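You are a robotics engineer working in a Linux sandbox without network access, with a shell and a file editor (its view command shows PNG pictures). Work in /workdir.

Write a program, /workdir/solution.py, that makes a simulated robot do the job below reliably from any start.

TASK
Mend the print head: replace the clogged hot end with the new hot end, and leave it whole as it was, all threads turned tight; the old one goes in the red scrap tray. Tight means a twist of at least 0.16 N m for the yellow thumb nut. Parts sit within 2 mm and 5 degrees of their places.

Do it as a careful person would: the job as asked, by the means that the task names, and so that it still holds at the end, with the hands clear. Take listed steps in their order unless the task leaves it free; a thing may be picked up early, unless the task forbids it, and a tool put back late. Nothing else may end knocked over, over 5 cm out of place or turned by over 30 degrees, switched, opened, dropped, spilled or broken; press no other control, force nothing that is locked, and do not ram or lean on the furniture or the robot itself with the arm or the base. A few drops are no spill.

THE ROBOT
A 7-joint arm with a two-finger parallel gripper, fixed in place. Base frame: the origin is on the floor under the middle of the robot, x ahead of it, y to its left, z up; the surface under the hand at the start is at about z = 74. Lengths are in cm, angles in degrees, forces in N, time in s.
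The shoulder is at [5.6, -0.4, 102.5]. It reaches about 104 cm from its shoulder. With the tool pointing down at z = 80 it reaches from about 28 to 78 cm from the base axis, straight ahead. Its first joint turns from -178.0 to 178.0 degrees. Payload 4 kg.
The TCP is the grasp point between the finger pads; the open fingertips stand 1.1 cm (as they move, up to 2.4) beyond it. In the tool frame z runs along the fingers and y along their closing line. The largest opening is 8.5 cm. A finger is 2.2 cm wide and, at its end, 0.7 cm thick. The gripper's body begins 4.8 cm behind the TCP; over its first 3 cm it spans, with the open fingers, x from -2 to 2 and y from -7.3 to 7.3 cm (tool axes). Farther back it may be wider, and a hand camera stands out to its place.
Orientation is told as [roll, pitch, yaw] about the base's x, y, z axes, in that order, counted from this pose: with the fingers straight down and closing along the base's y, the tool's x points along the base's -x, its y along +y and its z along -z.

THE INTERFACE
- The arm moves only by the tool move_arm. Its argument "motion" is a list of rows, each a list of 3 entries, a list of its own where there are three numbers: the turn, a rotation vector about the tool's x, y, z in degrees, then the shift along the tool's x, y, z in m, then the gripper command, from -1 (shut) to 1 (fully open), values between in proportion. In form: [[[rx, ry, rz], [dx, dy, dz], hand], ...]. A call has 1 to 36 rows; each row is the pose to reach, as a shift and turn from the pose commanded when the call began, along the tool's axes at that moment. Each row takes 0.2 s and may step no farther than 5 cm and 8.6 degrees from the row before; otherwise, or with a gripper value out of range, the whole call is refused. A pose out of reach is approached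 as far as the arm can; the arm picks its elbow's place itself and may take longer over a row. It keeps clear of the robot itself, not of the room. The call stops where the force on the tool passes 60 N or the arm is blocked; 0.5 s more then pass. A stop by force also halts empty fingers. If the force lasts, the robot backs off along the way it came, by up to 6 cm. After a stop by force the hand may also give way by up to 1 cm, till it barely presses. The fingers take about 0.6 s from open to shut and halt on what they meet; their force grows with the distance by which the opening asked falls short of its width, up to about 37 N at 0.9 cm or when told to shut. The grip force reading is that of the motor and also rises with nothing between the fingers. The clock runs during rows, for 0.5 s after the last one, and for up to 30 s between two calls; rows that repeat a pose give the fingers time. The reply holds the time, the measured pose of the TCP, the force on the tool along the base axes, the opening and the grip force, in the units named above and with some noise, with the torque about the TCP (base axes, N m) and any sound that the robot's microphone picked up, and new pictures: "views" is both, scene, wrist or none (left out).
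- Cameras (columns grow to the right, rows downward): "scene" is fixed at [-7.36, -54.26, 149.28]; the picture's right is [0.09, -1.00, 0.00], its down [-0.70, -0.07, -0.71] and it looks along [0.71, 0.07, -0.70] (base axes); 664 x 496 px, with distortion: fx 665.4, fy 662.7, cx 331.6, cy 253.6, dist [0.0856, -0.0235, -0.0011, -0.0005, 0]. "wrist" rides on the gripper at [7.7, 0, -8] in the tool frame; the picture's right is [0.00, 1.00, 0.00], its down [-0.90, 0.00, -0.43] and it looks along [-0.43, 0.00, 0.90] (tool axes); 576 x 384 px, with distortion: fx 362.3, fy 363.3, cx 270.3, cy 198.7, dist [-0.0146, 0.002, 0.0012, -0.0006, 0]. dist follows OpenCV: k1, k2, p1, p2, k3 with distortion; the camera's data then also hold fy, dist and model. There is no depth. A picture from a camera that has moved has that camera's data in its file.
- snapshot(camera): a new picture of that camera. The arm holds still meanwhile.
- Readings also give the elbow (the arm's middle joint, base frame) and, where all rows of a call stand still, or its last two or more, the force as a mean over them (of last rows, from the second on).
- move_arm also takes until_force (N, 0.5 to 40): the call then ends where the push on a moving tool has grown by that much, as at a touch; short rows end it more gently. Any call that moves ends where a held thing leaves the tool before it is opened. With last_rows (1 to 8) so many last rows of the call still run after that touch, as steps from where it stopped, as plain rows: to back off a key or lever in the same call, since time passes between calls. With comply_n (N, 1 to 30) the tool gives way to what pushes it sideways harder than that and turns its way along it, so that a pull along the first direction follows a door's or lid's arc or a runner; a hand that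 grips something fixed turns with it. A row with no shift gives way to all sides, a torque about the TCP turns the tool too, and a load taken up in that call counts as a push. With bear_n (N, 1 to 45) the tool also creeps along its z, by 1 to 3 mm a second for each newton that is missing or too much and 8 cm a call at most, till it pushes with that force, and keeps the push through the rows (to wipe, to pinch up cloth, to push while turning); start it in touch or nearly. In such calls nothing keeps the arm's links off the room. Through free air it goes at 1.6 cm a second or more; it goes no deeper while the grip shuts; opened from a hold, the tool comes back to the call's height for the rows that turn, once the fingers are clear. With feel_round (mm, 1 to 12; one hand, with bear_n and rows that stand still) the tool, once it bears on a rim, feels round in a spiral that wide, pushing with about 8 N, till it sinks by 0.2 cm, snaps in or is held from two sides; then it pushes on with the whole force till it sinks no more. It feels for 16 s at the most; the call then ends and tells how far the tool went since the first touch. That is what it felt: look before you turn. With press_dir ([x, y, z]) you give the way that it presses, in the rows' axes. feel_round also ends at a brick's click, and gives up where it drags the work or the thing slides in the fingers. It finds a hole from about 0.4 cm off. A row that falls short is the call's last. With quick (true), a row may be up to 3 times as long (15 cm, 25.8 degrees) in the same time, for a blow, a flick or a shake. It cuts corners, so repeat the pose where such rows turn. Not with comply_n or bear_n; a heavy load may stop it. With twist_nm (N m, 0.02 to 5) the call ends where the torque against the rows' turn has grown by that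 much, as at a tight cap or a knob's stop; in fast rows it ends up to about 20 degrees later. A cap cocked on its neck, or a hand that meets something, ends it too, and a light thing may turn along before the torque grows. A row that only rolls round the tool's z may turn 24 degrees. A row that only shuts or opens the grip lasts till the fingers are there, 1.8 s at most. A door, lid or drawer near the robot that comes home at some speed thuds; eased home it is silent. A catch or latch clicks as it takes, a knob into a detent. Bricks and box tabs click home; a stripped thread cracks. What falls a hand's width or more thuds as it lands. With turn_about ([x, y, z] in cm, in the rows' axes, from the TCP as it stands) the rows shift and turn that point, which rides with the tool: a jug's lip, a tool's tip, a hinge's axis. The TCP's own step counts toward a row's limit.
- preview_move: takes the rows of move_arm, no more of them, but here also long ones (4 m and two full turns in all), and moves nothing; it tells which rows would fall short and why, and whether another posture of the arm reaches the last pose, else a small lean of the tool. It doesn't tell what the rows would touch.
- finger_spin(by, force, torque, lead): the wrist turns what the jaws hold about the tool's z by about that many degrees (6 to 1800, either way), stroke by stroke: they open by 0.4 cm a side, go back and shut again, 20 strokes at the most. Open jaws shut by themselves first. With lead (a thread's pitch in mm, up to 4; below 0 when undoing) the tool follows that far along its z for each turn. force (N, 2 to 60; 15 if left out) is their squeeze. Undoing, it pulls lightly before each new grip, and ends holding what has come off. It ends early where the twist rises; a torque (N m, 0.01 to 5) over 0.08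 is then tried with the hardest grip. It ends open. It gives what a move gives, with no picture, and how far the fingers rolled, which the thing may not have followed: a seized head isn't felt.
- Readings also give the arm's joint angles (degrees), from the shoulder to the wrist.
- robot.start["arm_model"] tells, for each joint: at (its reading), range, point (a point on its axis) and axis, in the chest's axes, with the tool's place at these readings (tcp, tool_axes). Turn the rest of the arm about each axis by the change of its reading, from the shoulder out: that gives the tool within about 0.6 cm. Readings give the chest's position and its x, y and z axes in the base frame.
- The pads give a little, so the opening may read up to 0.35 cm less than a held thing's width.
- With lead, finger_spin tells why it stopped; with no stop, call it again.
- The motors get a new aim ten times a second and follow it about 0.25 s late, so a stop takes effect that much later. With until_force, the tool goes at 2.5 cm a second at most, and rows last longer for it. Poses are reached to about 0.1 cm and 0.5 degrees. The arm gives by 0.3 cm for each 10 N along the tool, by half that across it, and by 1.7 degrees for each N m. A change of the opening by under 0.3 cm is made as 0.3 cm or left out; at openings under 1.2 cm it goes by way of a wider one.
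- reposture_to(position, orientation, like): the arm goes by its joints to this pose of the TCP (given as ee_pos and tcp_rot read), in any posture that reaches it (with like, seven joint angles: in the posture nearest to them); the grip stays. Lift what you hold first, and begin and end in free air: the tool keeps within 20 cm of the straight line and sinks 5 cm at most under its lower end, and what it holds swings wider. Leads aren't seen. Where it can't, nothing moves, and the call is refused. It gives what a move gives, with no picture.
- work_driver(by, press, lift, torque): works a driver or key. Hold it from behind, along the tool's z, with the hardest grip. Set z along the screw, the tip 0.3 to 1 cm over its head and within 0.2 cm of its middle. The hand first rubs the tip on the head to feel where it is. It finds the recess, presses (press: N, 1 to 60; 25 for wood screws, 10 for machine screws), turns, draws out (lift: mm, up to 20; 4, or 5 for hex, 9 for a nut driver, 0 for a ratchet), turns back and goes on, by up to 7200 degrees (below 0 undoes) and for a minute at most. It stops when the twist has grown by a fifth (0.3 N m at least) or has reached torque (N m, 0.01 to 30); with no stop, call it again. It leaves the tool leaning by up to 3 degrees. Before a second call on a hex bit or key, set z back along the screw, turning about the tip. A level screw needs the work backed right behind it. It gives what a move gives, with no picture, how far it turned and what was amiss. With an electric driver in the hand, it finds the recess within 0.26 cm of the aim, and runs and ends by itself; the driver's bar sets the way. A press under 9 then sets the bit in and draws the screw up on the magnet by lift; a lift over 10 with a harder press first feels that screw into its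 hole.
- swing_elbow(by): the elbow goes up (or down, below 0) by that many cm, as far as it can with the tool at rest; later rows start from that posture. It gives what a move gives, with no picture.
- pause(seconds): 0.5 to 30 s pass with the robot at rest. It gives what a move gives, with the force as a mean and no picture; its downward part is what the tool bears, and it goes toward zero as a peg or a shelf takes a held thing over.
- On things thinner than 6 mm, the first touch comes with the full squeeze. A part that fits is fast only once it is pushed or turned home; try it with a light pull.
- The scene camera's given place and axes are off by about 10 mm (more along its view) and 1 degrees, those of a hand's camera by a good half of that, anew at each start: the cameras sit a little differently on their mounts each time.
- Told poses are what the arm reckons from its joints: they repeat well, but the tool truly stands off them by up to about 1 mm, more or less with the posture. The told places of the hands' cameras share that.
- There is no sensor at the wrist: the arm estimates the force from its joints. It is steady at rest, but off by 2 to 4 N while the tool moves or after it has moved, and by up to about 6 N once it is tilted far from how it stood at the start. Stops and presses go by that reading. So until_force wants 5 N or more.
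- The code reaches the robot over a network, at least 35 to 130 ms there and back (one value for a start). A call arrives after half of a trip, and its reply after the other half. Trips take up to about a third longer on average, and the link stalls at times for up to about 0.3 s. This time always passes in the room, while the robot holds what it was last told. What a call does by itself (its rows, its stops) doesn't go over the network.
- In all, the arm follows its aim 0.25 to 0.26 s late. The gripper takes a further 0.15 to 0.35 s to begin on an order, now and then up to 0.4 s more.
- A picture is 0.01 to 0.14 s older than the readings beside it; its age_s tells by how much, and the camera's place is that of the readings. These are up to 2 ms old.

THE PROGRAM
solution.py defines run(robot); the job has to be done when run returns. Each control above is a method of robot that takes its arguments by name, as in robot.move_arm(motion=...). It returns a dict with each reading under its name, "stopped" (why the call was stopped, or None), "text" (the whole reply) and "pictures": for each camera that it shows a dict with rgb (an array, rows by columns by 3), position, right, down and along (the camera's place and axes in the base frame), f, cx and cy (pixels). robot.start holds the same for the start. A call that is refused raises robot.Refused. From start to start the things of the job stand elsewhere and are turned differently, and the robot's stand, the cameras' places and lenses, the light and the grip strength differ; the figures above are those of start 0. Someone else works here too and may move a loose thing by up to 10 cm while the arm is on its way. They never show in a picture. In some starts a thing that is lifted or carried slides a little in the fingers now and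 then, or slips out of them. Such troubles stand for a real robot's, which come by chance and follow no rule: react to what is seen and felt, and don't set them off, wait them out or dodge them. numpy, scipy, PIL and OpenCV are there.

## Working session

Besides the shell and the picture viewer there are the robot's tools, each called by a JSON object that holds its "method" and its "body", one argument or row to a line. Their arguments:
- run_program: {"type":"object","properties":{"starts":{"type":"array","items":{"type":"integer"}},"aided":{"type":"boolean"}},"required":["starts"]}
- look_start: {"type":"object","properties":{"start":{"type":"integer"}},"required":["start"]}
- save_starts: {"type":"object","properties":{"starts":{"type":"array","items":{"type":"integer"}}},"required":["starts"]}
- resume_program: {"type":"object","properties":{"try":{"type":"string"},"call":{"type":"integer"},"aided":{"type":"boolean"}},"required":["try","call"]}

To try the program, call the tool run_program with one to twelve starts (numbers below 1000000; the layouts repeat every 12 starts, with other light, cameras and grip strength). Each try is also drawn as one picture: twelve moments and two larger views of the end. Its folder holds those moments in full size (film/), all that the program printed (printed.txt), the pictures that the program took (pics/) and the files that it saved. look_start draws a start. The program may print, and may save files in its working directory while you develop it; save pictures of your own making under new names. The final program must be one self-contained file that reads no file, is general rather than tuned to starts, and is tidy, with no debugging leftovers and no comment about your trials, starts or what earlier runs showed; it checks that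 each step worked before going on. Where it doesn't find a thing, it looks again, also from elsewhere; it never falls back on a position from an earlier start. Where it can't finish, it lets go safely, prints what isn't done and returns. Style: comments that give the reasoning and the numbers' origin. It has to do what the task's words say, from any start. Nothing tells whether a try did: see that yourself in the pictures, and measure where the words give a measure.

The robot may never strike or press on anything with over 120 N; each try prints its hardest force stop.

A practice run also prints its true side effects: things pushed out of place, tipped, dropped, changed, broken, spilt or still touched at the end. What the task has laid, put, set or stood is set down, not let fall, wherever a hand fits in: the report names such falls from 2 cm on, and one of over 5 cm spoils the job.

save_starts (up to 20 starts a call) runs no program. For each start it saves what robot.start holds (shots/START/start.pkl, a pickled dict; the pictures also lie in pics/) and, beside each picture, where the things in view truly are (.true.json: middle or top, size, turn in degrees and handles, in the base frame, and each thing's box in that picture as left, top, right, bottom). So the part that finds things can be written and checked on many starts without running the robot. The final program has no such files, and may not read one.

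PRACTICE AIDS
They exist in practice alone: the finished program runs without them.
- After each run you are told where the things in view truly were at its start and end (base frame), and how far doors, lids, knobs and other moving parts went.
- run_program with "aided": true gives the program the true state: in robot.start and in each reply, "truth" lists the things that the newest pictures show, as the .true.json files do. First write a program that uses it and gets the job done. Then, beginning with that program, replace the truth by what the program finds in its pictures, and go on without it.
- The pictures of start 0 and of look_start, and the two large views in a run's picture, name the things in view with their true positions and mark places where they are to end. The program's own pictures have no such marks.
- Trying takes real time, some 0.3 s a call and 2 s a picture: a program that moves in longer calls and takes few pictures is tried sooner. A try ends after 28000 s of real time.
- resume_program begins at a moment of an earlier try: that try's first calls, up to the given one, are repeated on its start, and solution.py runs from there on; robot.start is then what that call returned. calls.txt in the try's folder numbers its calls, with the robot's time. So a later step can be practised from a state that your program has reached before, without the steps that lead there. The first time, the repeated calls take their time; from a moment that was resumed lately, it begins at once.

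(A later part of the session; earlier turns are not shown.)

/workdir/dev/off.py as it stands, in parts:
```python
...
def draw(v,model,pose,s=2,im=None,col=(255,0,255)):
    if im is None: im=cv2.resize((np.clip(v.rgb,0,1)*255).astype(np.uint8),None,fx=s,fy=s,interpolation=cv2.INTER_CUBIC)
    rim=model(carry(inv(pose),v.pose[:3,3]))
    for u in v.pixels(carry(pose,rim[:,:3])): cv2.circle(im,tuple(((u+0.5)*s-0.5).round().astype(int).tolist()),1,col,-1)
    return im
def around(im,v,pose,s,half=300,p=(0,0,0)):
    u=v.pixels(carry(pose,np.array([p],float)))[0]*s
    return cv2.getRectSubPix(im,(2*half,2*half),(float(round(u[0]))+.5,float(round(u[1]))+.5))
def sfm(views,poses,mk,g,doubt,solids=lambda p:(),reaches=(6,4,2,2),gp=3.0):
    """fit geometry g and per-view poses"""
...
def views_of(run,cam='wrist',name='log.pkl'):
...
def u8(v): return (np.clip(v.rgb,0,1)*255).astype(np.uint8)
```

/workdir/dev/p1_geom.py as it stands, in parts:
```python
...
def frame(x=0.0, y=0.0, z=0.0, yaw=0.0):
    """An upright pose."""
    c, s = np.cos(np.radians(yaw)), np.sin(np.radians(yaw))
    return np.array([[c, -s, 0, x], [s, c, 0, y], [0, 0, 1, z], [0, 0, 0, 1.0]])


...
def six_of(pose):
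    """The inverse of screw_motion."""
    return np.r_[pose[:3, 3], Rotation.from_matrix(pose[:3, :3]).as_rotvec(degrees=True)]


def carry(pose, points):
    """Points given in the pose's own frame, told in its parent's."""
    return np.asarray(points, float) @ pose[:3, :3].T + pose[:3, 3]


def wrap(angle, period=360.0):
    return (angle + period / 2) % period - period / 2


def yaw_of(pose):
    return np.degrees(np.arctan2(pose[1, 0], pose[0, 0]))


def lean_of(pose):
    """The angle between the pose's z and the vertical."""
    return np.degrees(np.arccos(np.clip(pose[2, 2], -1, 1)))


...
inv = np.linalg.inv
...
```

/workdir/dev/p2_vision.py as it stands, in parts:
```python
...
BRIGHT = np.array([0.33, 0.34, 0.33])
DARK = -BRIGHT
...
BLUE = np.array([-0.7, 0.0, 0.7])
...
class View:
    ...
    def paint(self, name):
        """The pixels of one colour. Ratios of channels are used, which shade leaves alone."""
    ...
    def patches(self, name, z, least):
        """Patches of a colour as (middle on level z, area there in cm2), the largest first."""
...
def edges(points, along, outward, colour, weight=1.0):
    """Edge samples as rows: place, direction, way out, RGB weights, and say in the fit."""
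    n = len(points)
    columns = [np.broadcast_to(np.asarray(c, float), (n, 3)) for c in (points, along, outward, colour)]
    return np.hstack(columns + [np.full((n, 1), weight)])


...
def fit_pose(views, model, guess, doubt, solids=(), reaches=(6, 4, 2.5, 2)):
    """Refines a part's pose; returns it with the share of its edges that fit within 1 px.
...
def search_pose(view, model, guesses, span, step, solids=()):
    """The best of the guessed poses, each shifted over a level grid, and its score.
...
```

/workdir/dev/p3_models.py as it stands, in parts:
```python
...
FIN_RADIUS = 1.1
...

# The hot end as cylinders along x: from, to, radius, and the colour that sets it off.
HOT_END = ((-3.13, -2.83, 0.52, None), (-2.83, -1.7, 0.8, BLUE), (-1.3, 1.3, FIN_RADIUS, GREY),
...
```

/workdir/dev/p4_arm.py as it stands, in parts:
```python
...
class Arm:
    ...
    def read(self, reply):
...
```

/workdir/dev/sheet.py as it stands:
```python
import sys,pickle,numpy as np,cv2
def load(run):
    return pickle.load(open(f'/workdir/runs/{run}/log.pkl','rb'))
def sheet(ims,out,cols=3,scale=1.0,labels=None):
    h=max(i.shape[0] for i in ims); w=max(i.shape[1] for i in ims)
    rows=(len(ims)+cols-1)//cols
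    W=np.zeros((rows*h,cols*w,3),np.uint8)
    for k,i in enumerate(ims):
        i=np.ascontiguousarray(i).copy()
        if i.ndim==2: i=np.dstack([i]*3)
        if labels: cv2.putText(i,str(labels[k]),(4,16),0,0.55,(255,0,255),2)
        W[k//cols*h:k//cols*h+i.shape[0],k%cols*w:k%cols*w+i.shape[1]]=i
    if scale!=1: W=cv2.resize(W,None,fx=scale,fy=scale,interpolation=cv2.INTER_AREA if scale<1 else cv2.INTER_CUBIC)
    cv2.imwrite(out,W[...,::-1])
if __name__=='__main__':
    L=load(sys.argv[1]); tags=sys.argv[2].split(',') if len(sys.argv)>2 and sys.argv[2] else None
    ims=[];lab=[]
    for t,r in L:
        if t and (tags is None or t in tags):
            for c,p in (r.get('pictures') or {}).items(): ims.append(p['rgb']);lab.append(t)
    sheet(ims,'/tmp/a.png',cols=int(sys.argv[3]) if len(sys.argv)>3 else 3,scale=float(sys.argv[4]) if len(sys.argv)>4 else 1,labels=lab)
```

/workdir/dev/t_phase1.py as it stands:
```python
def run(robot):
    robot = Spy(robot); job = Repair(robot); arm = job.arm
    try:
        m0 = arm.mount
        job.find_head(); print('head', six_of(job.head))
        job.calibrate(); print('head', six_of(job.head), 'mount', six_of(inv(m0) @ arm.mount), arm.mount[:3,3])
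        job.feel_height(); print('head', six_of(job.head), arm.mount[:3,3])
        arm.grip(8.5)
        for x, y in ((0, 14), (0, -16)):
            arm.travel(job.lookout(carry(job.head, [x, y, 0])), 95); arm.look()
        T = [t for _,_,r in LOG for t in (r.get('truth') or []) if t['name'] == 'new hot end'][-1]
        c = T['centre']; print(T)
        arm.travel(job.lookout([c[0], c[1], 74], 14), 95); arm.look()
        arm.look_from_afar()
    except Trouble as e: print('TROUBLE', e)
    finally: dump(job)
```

View /tmp/a.png

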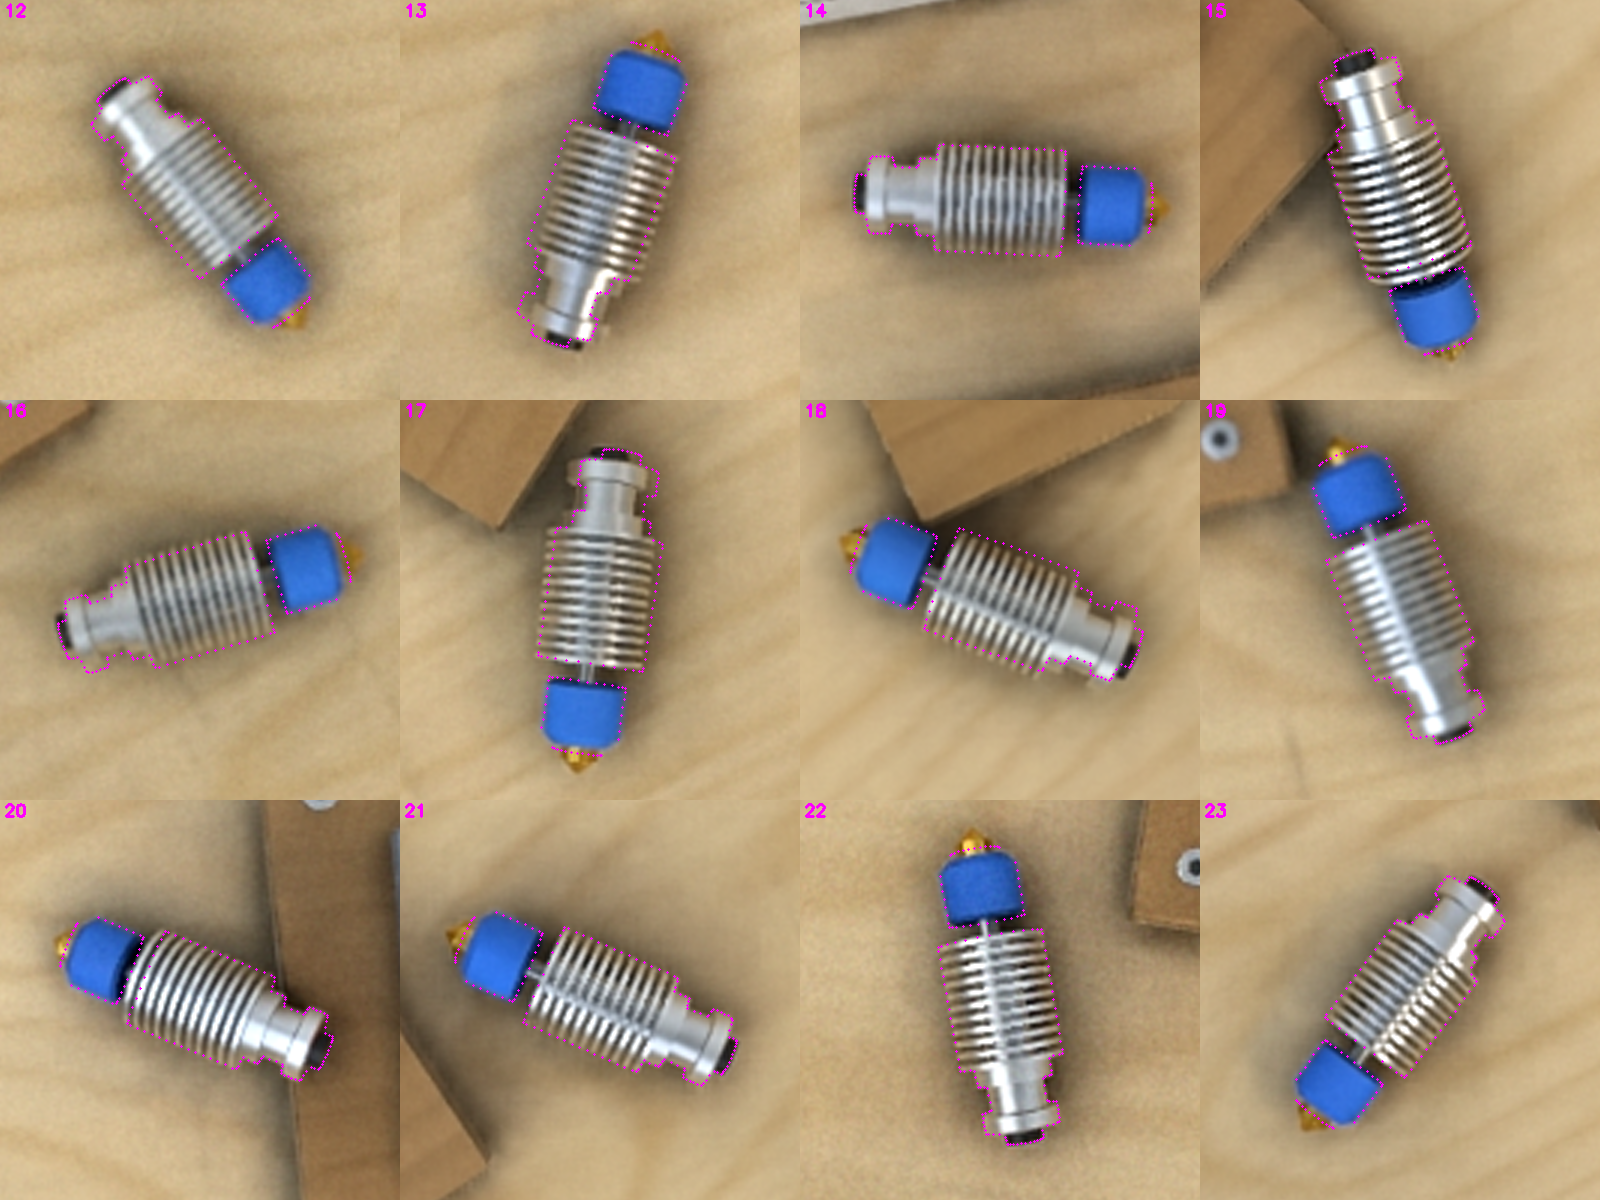

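```bash
cd /workdir && python3 - <<'E'
import re
s=open('dev/p3_models.py').read()
i=s.index('# The hot end as cylinders')
s=s[:i]+'''# The hot end as cylinders along x (from, to, radius): sock, fins, flange and collet.
HOT_END = ((-2.83, -1.7, 0.8), (-1.3, 1.3, FIN_RADIUS), (2.3, 2.7, 0.8), (2.7, 3.0, 0.4))


def ring(x, radius, angle, outward, colour, weight=1.0):
    """Edge samples round the x axis; outward gives the way out as (radial, axial)."""
    out = np.c_[np.zeros(len(angle)), np.cos(angle), np.sin(angle)]
    return edges([x, 0, 0] + radius * out, np.cross([1, 0, 0], out),
                 outward[0] * out + [outward[1], 0, 0], colour, weight)


def cylinder_outline(x0, x1, radius, eye, colour, chamfer=0.0):
    toward = np.arctan2(eye[2], eye[1])
    graze = np.arccos(min(radius / np.hypot(*eye[1:]), 1))
    rim = []
    for angle in (toward - graze, toward + graze):
        out = np.array([0, np.cos(angle), np.sin(angle)])
        x = np.linspace(x0 + 0.07, x1 - 0.07, int((x1 - x0) / 0.15) + 3)
        rim.append(edges(np.outer(x, [1, 0, 0]) + radius * out, [1, 0, 0], out, colour))
    half = np.linspace(-0.85, 0.85, 13)
    for x, r, end in ((x0 - chamfer, radius - chamfer, -1), (x1, radius, 1)):
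        # A face that shows is outlined by its far half, a hidden one by its near half.
        arc = np.pi + half * (np.pi - graze) if end * (eye[0] - x) > 0 else half * graze
        rim.append(ring(x, r, toward + arc, (1, end), colour))
    return np.vstack(rim)


def hot_end_edges(eye, sock=BLUE):
    """The sock and the black collet. The steel mirrors the bench and has no outline to trust."""
    rim = np.vstack([cylinder_outline(*HOT_END[0], eye, sock, 0.3), cylinder_outline(*HOT_END[3], eye, DARK)])
    points, sight = rim[:, :3] + 0.04 * rim[:, 6:9], eye - rim[:, :3]
    a, b = (sight[:, 1:] ** 2).sum(1), (points[:, 1:] * sight[:, 1:]).sum(1)
    clear = np.ones(len(rim), bool)
    for x0, x1, radius in HOT_END:  # drop the samples whose line of sight runs through a cylinder
        root = np.sqrt(np.maximum(b * b - a * ((points[:, 1:] ** 2).sum(1) - radius ** 2), 0))
        ends = (np.array([[x0], [x1]]) - points[:, 0]) / (sight[:, 0] + 1e-9)
        enter, leave = np.maximum((-b - root) / a, ends.min(0)), np.minimum((-b + root) / a, ends.max(0))
        clear &= (enter >= leave) | (leave <= 0)
    return rim[clear]


def fin_edges(eye):
    """The bright rims of the 11 fins. They repeat every 0.25 cm, so they only refine a good fit."""
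    arc = np.arctan2(eye[2], eye[1]) + np.linspace(-0.9, 0.9, 7)
    return np.vstack([ring(0.25 * k + 0.055 * end, FIN_RADIUS, arc, (0, end), BRIGHT, 0.6)
                      for k in range(-4, 5) for end in (-1, 1)])
'''
open('dev/p3_models.py','w').write(s)
E
cat > /tmp/t1.py <<'E'
exec(open('/workdir/dev/off.py').read())
import time
both=lambda e: np.vstack([hot_end_edges(e),fin_edges(e)])
def spot_hot_end(view, bench):
    best,bs=None,0
    for m,a in view.patches('blue',bench+1.1,0.5)[:4]:
        if a>6: continue
        G=[frame(*m,yaw)@frame(x=2.4) for yaw in range(0,360,4)]
        g,s=search_pose(view,hot_end_edges,G,0.2,0.1)
        p,sh=fit_pose([view],hot_end_edges,g,[.3,.3,.2,0,8,5],reaches=(4,3,2))
        p2,sh2=fit_pose([view],both,p,[.3,.3,.2,0,8,5],reaches=(1.5,1.5))
        print('   ',np.round(m,1),round(a,1),round(s,2),round(sh,2),round(sh2,2),six_of(inv(p)@p2))
        if sh>bs: best,bs=p2,sh
    return best,bs
ims=[];lab=[]
for s in range(12,24):
    V,d=views_of(f'010_start{s}')
    T=[t for _,_,r in d['log'] for t in (r.get('truth') or []) if t['name']=='new hot end'][-1]
    v=V[-1]; t0=time.time()
    p,sh=spot_hot_end(v,d['head'][2,3])
    print(s,carry(p,[-.3,0,0]),round(wrap(yaw_of(p)-90),1),round(lean_of(p),1),T['centre'],T['yaw'],T['tilt'],round(time.time()-t0,2))
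    ims.append(around(draw(v,both,p,4),v,p,4,240)); lab.append(s)
sheet(ims,'/tmp/a.png',4,1.0,lab)
E
python3 /tmp/t1.py
```

```text
    [ 38.9 -70.6  75.1] 1.8 0.96 0.88 0.83 [ 0.054 -0.007 -0.06   0.     2.041 -0.204]
12 [ 40.836 -71.491  75.082] -115.2 9.5 [40.7, -71.4, 75.1] -115.0 0 0.23
    [ 77.9 -31.6  75.1] 1.9 0.98 0.89 0.83 [ 0.043  0.003 -0.079  0.     0.56   0.067]
13 [ 76.313 -30.248  75.007] 49.0 10.0 [76.4, -30.3, 75.1] 49.0 0 0.23
    [ 45.2 -66.5  75.1] 1.9 0.99 0.89 0.89 [ 0.043 -0.    -0.077  0.     0.861  0.009]
14 [ 47.111 -65.511  75.02 ] -61.3 10.1 [47.0, -65.6, 75.1] -61.0 0 0.23
    [ 25.1 -72.9  75.1] 1.7 0.93 0.74 0.63 [ 0.003 -0.    -0.113 -0.    -3.918 -0.02 ]
15 [ 26.243 -74.735  74.87 ] -147.0 1.0 [26.2, -74.7, 75.4] -144.0 19 0.26
    [ 57.7 -33.3  75.1] 1.8 0.99 0.91 0.84 [ 0.054 -0.001 -0.087  0.     1.449  0.007]
16 [ 58.285 -31.22   75.018] -16.6 10.0 [58.2, -31.3, 75.1] 164.0 131 0.22
    [ 52.4 -27.6  75.1] 1.8 0.93 0.86 0.85 [ 0.048  0.001 -0.036 -0.     2.216 -0.01 ]
17 [ 54.127 -28.9    75.061] -127.3 9.5 [54.1, -28.8, 75.1] -127.0 0 0.22
    [ 18.4 -70.6  75.1] 1.9 0.97 0.8 0.86 [ 0.042  0.003 -0.066  0.     1.339  0.083]
18 [ 16.362 -70.086  74.984] 75.8 10.1 [16.4, -70.1, 75.1] 75.0 0 0.21
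    [ 62.3 -12.4  75.1] 1.9 0.98 0.91 0.84 [ 0.044 -0.004 -0.079 -0.     0.686 -0.075]
19 [ 60.184 -12.778  75.046] 98.4 10.0 [60.3, -12.8, 75.1] 99.0 0 0.21
    [70.9 -5.  75.1] 1.7 0.85 0.74 0.65 [ 0.032  0.001 -0.04   0.     2.856 -0.006]
20 [69.91  -6.892 74.982] 151.1 8.2 [70.0, -6.7, 75.3] 154.0 18 0.2
    [ 69.3 -33.4  75.1] 1.9 0.98 0.78 0.88 [ 0.039 -0.    -0.059  0.     1.419 -0.016]
21 [ 67.546 -34.69   75.018] 126.7 9.9 [67.6, -34.7, 75.1] 127.0 67 0.2
    [68.   9.3 75.1] 1.9 0.98 0.82 0.87 [ 0.035 -0.001 -0.049 -0.     1.364 -0.034]
22 [66.     8.586 75.007] 107.9 10.2 [66.0, 8.7, 75.1] 108.0 0 0.19
    [ 62.2 -27.1  75. ] 1.9 1.0 0.87 0.87 [ 0.059  0.    -0.064 -0.     2.078  0.007]
23 [ 63.141 -29.071  74.957] -154.4 9.4 [63.1, -29.1, 75.1] -155.0 0 0.22
```

View /tmp/a.png

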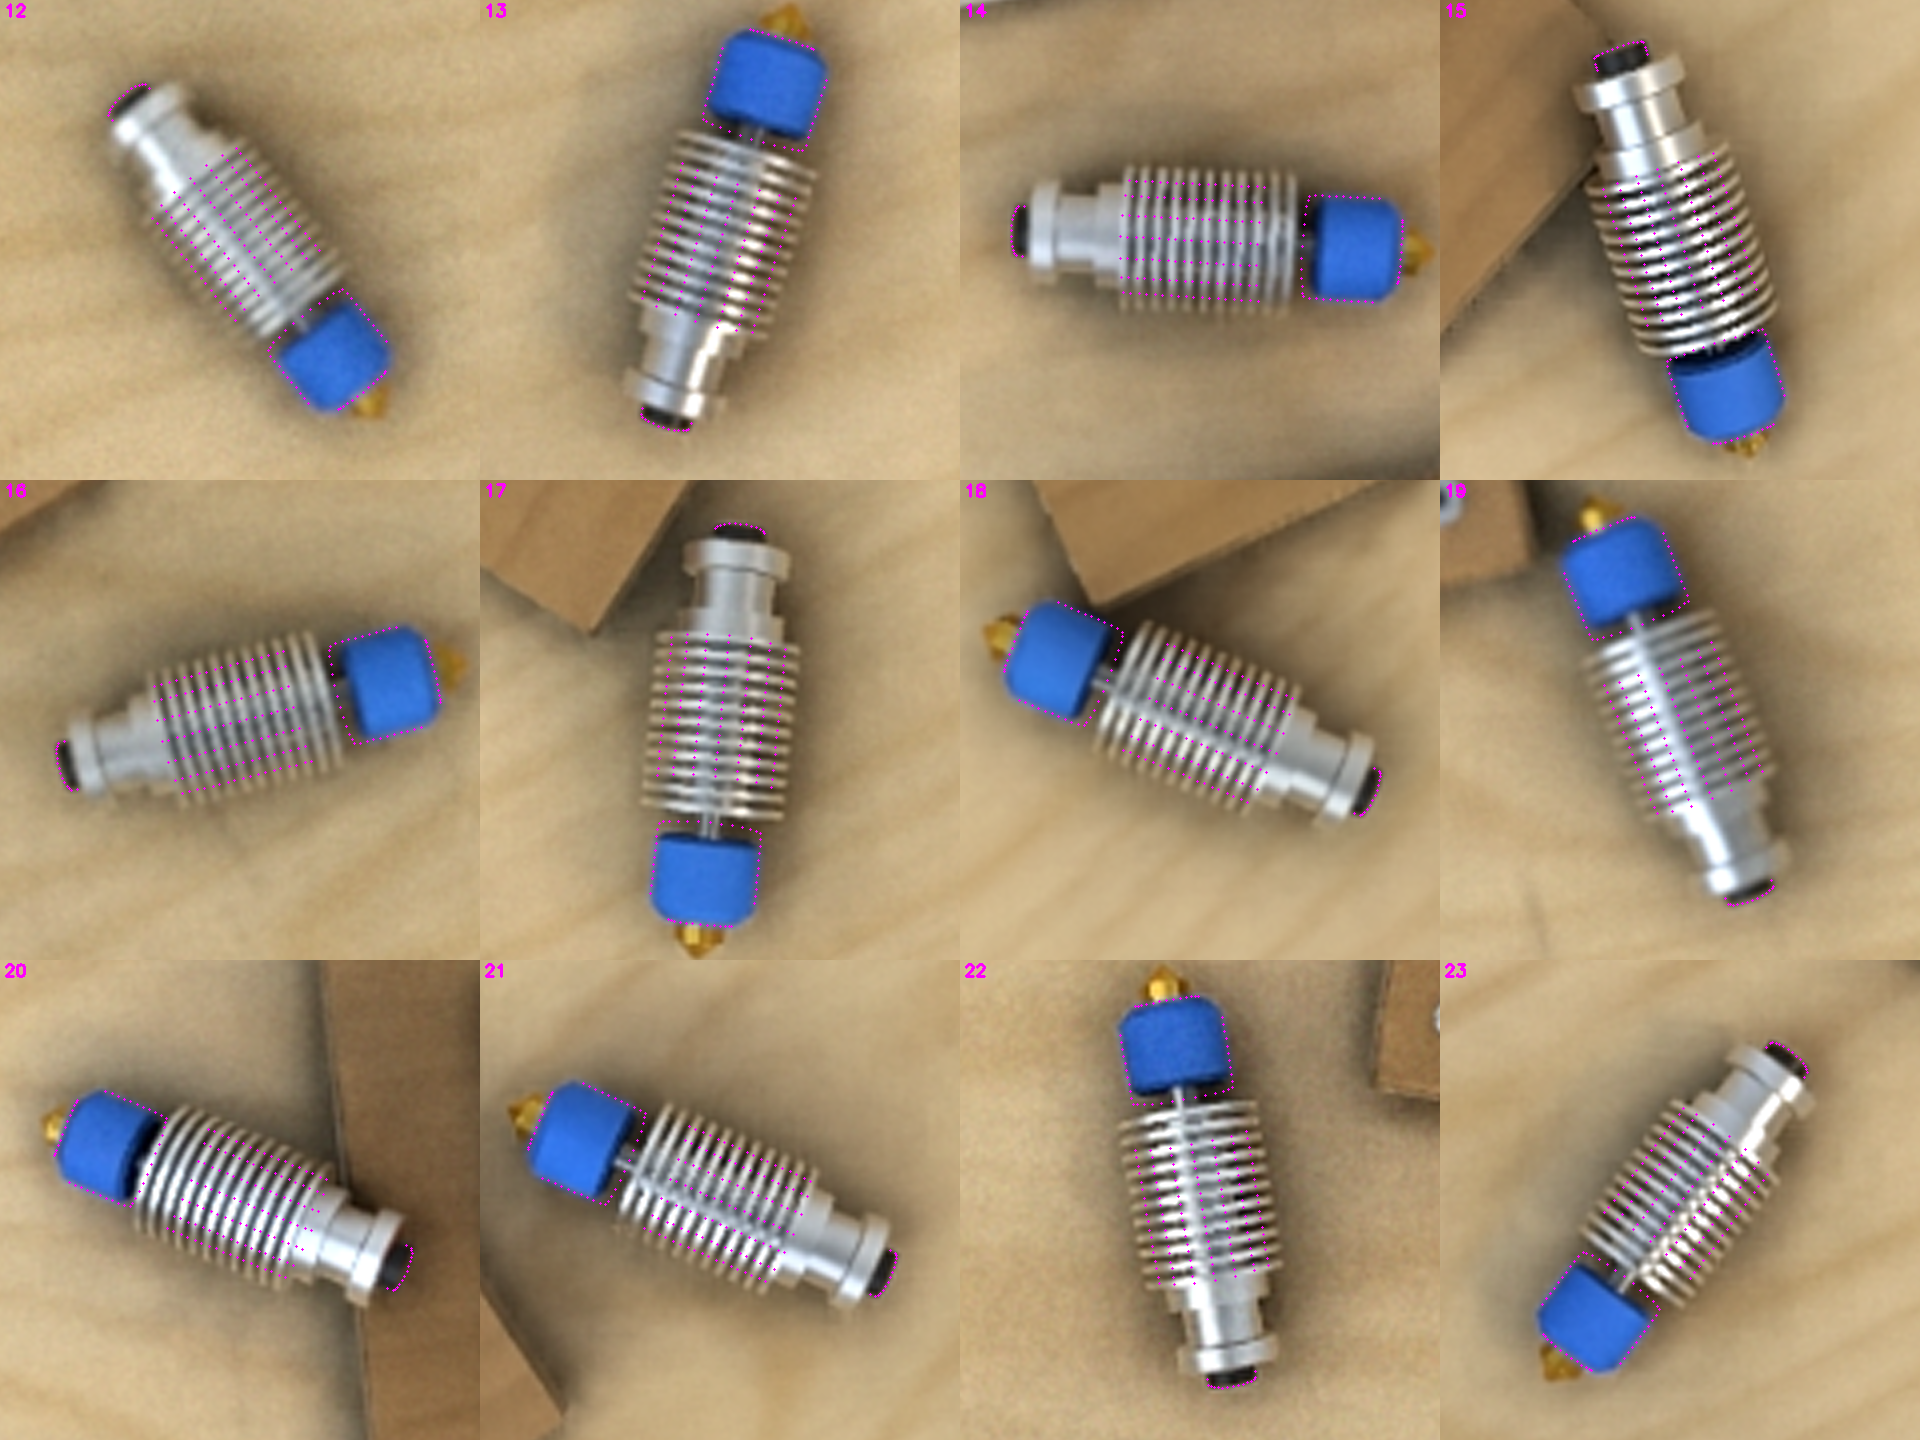

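```bash
cd /workdir && cat > /tmp/t2.py <<'E'
exec(open('/workdir/dev/off.py').read())
def mk(g):
    def m(eye):
        arc = np.arctan2(eye[2], eye[1]) + np.linspace(-0.9, 0.9, 7)
        F=np.vstack([ring(g[7]+g[8] * k + g[9] * end, FIN_RADIUS, arc, (0, end), BRIGHT, 0.6) for k in range(-4, 5) for end in (-1, 1)])
        return np.vstack([cylinder_outline2(g[0],g[1],g[2],eye,BLUE,g[3],g[4],10), cylinder_outline2(2.7,3.0,g[5],eye,DARK,0,0,5)[np.r_[0:10,23:36]],F])
    return m
def cylinder_outline2(x0, x1, radius, eye, colour, ch,chr_,n):
    toward = np.arctan2(eye[2], eye[1])
    graze = np.arccos(min(radius / np.hypot(*eye[1:]), 1))
    rim = []
    for angle in (toward - graze, toward + graze):
        out = np.array([0, np.cos(angle), np.sin(angle)])
        x = np.linspace(x0 + 0.07, x1 - 0.07, n)
        rim.append(edges(np.outer(x, [1, 0, 0]) + radius * out, [1, 0, 0], out, colour))
    half = np.linspace(-0.85, 0.85, 13)
    for x, r, end in ((x0 - ch, radius - chr_, -1), (x1, radius, 1)):
        arc = np.pi + half * (np.pi - graze) if end * (eye[0] - x) > 0 else half * graze
        rim.append(ring(x, r, toward + arc, (1, end), colour))
    return np.vstack(rim)
views=[];poses=[];TT=[]
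for s in range(12,24):
    if s in (15,20): continue
    V,d=views_of(f'010_start{s}')
    T=[t for _,_,r in d['log'] for t in (r.get('truth') or []) if t['name']=='new hot end'][-1]
    y=T['yaw']+90+(180 if s==16 else 0)
    views.append(V[-1]); poses.append(frame(*T['centre'][:2],d['head'][2,3]+1.1,y)@frame(x=.3)); TT.append(poses[-1])
g=[-2.75,-1.75,.8,.28,.3,.4,0,0,.25,.055]
g,P=sfm(views,poses,mk,g,[1,1,0,0,0,10],reaches=(3,2,1.5,1.5))
for p,t in zip(P,TT): print(six_of(inv(t)@p))
ims=[around(draw(v,mk(g),p,4),v,p,4,240) for v,p in zip(views,P)]
sheet(ims,'/tmp/a.png',4,1.0)
E
python3 /tmp/t2.py
```

```text
g [-2.742 -1.784  0.798  0.275  0.333  0.383  0.     0.003  0.25   0.062] med 0.05582599961812547 n 2000
[ 0.057 -0.023  0.     0.     0.    -0.018]
[ 0.006  0.014  0.     0.     0.    -0.119]
[ 0.047  0.024  0.     0.     0.    -0.127]
[ 0.005 -0.061  0.     0.     0.    -0.431]
[-0.023 -0.066  0.     0.     0.    -0.222]
[-0.055 -0.007  0.     0.     0.     0.344]
[ 0.017 -0.036  0.     0.     0.    -0.279]
[-0.059 -0.041  0.     0.     0.    -0.275]
[-0.054  0.111  0.     0.     0.     0.03 ]
[-0.118  0.052  0.     0.     0.     0.478]
```

View /tmp/a.png

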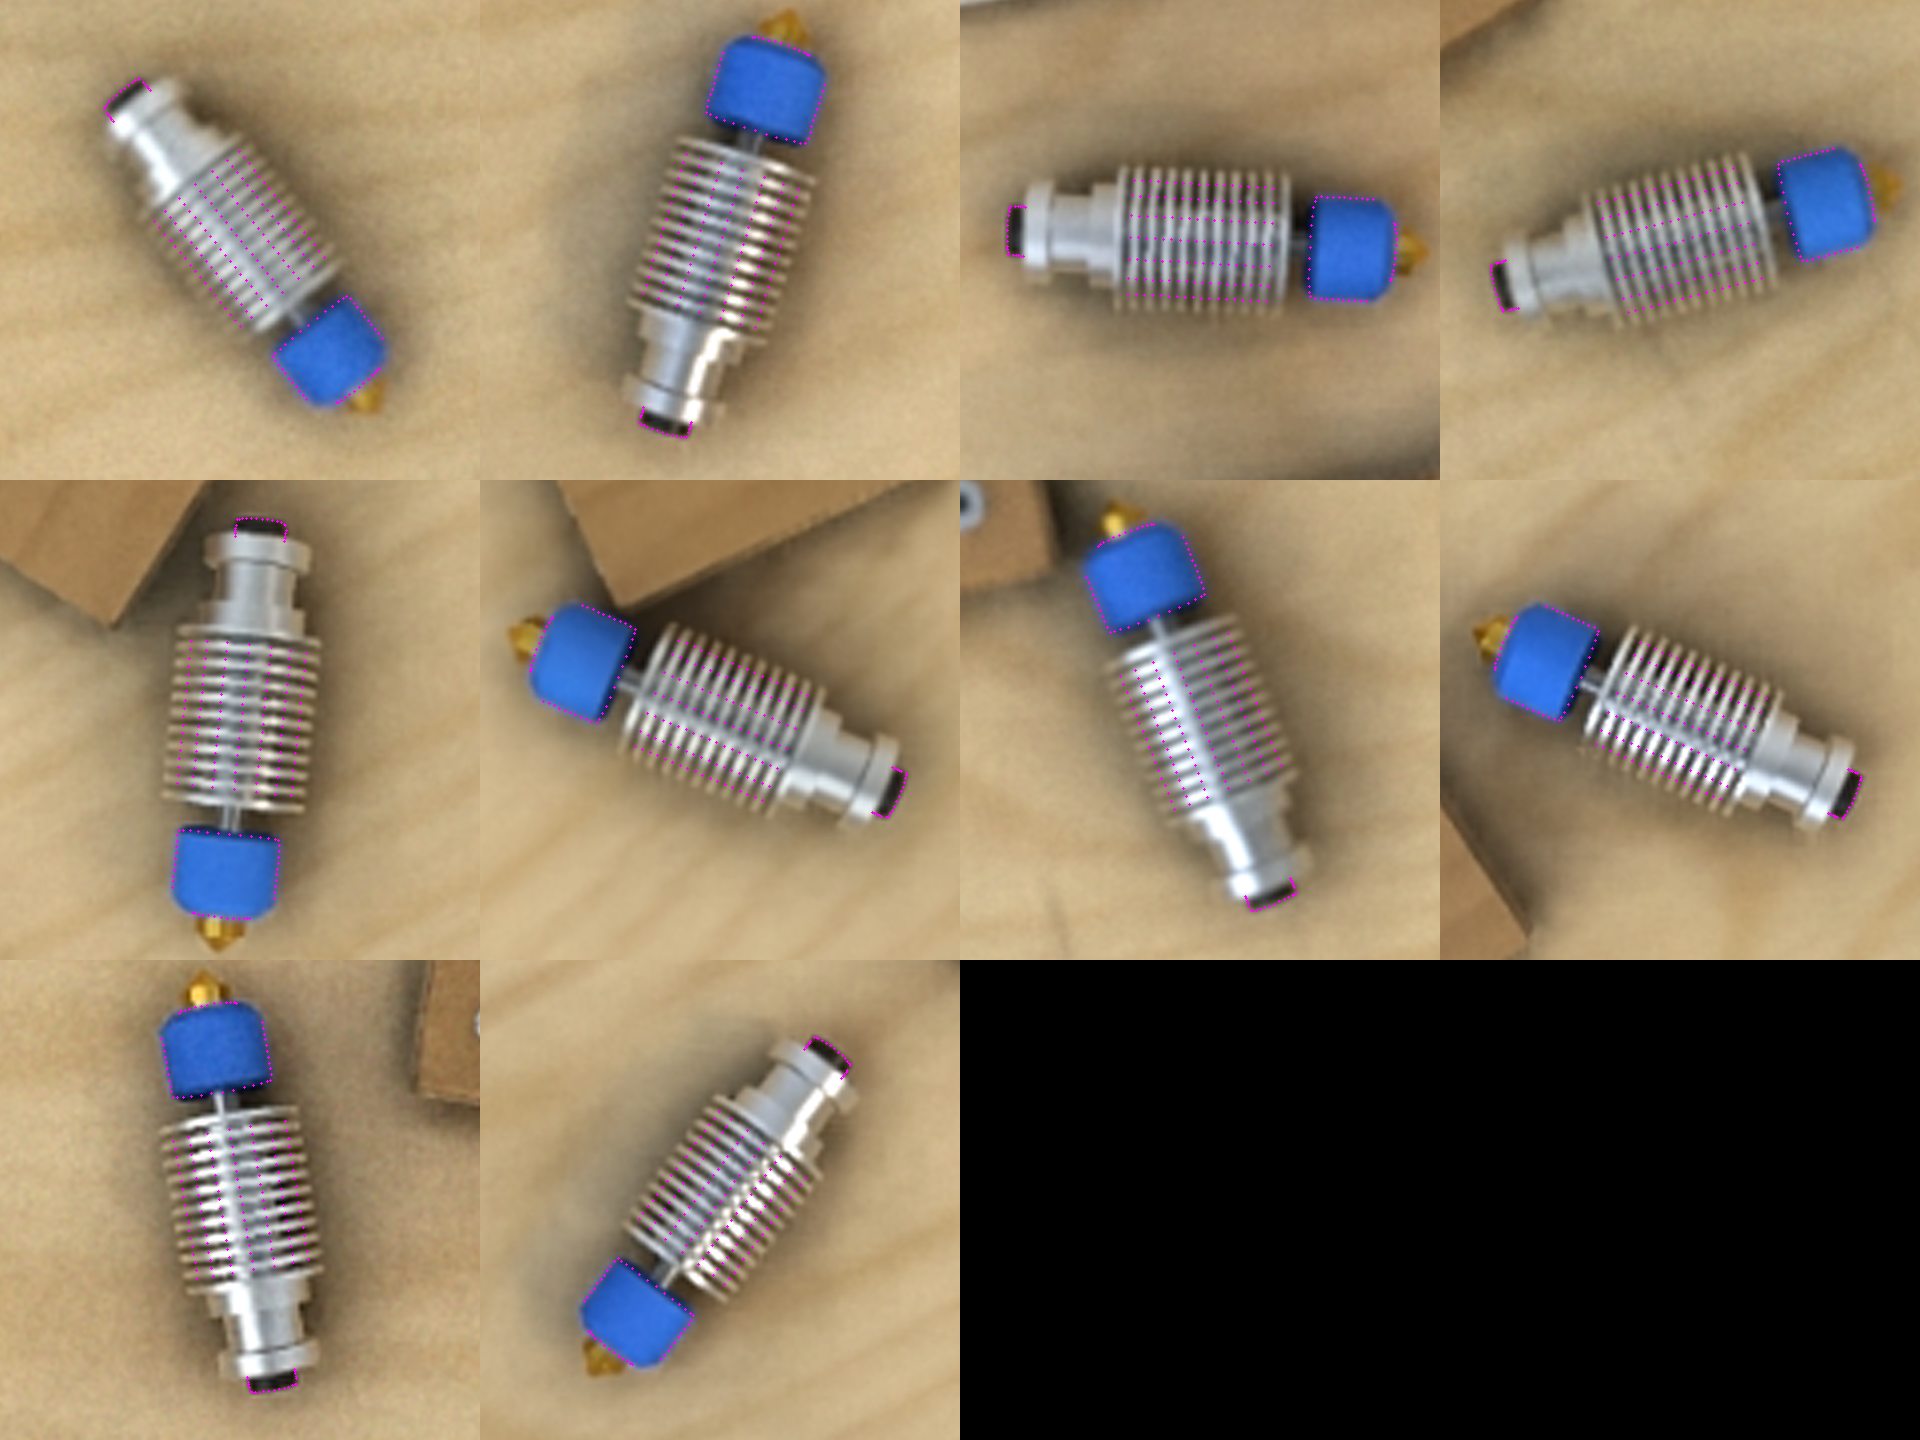

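```bash
cd /workdir && sed -i 's/HOT_END = ((-2.83, -1.7, 0.8), (-1.3, 1.3, FIN_RADIUS), (2.3, 2.7, 0.8), (2.7, 3.0, 0.4))/HOT_END = ((-2.74, -1.78, 0.8), (-1.3, 1.3, FIN_RADIUS), (2.3, 2.7, 0.8), (2.7, 3.0, 0.385))/; s/0.25 \* k + 0.055 \* end/0.25 * k + 0.06 * end/' dev/p3_models.py && cat > /tmp/t3.py <<'E'
exec(open('/workdir/dev/off.py').read())
cols=dict(bench=(90,70,30),white=(255,255,255),red=(255,0,0),teal=(0,255,200),yellow=(255,255,0),orange=(255,128,0),blue=(0,0,255),black=(128,0,128))
ims=[]
for s in (12,14,15,17,20,22):
    V,d=views_of(f'010_start{s}')
    for v in V[-3:-1]:
        m=np.zeros(v.rgb.shape,np.uint8)
        for k,c in cols.items(): m[v.paint(k)]=c
        ims+= [u8(v),m]
sheet(ims,'/tmp/a.png',4,0.8)
E
python3 /tmp/t3.py
```

```text
(no output)
```

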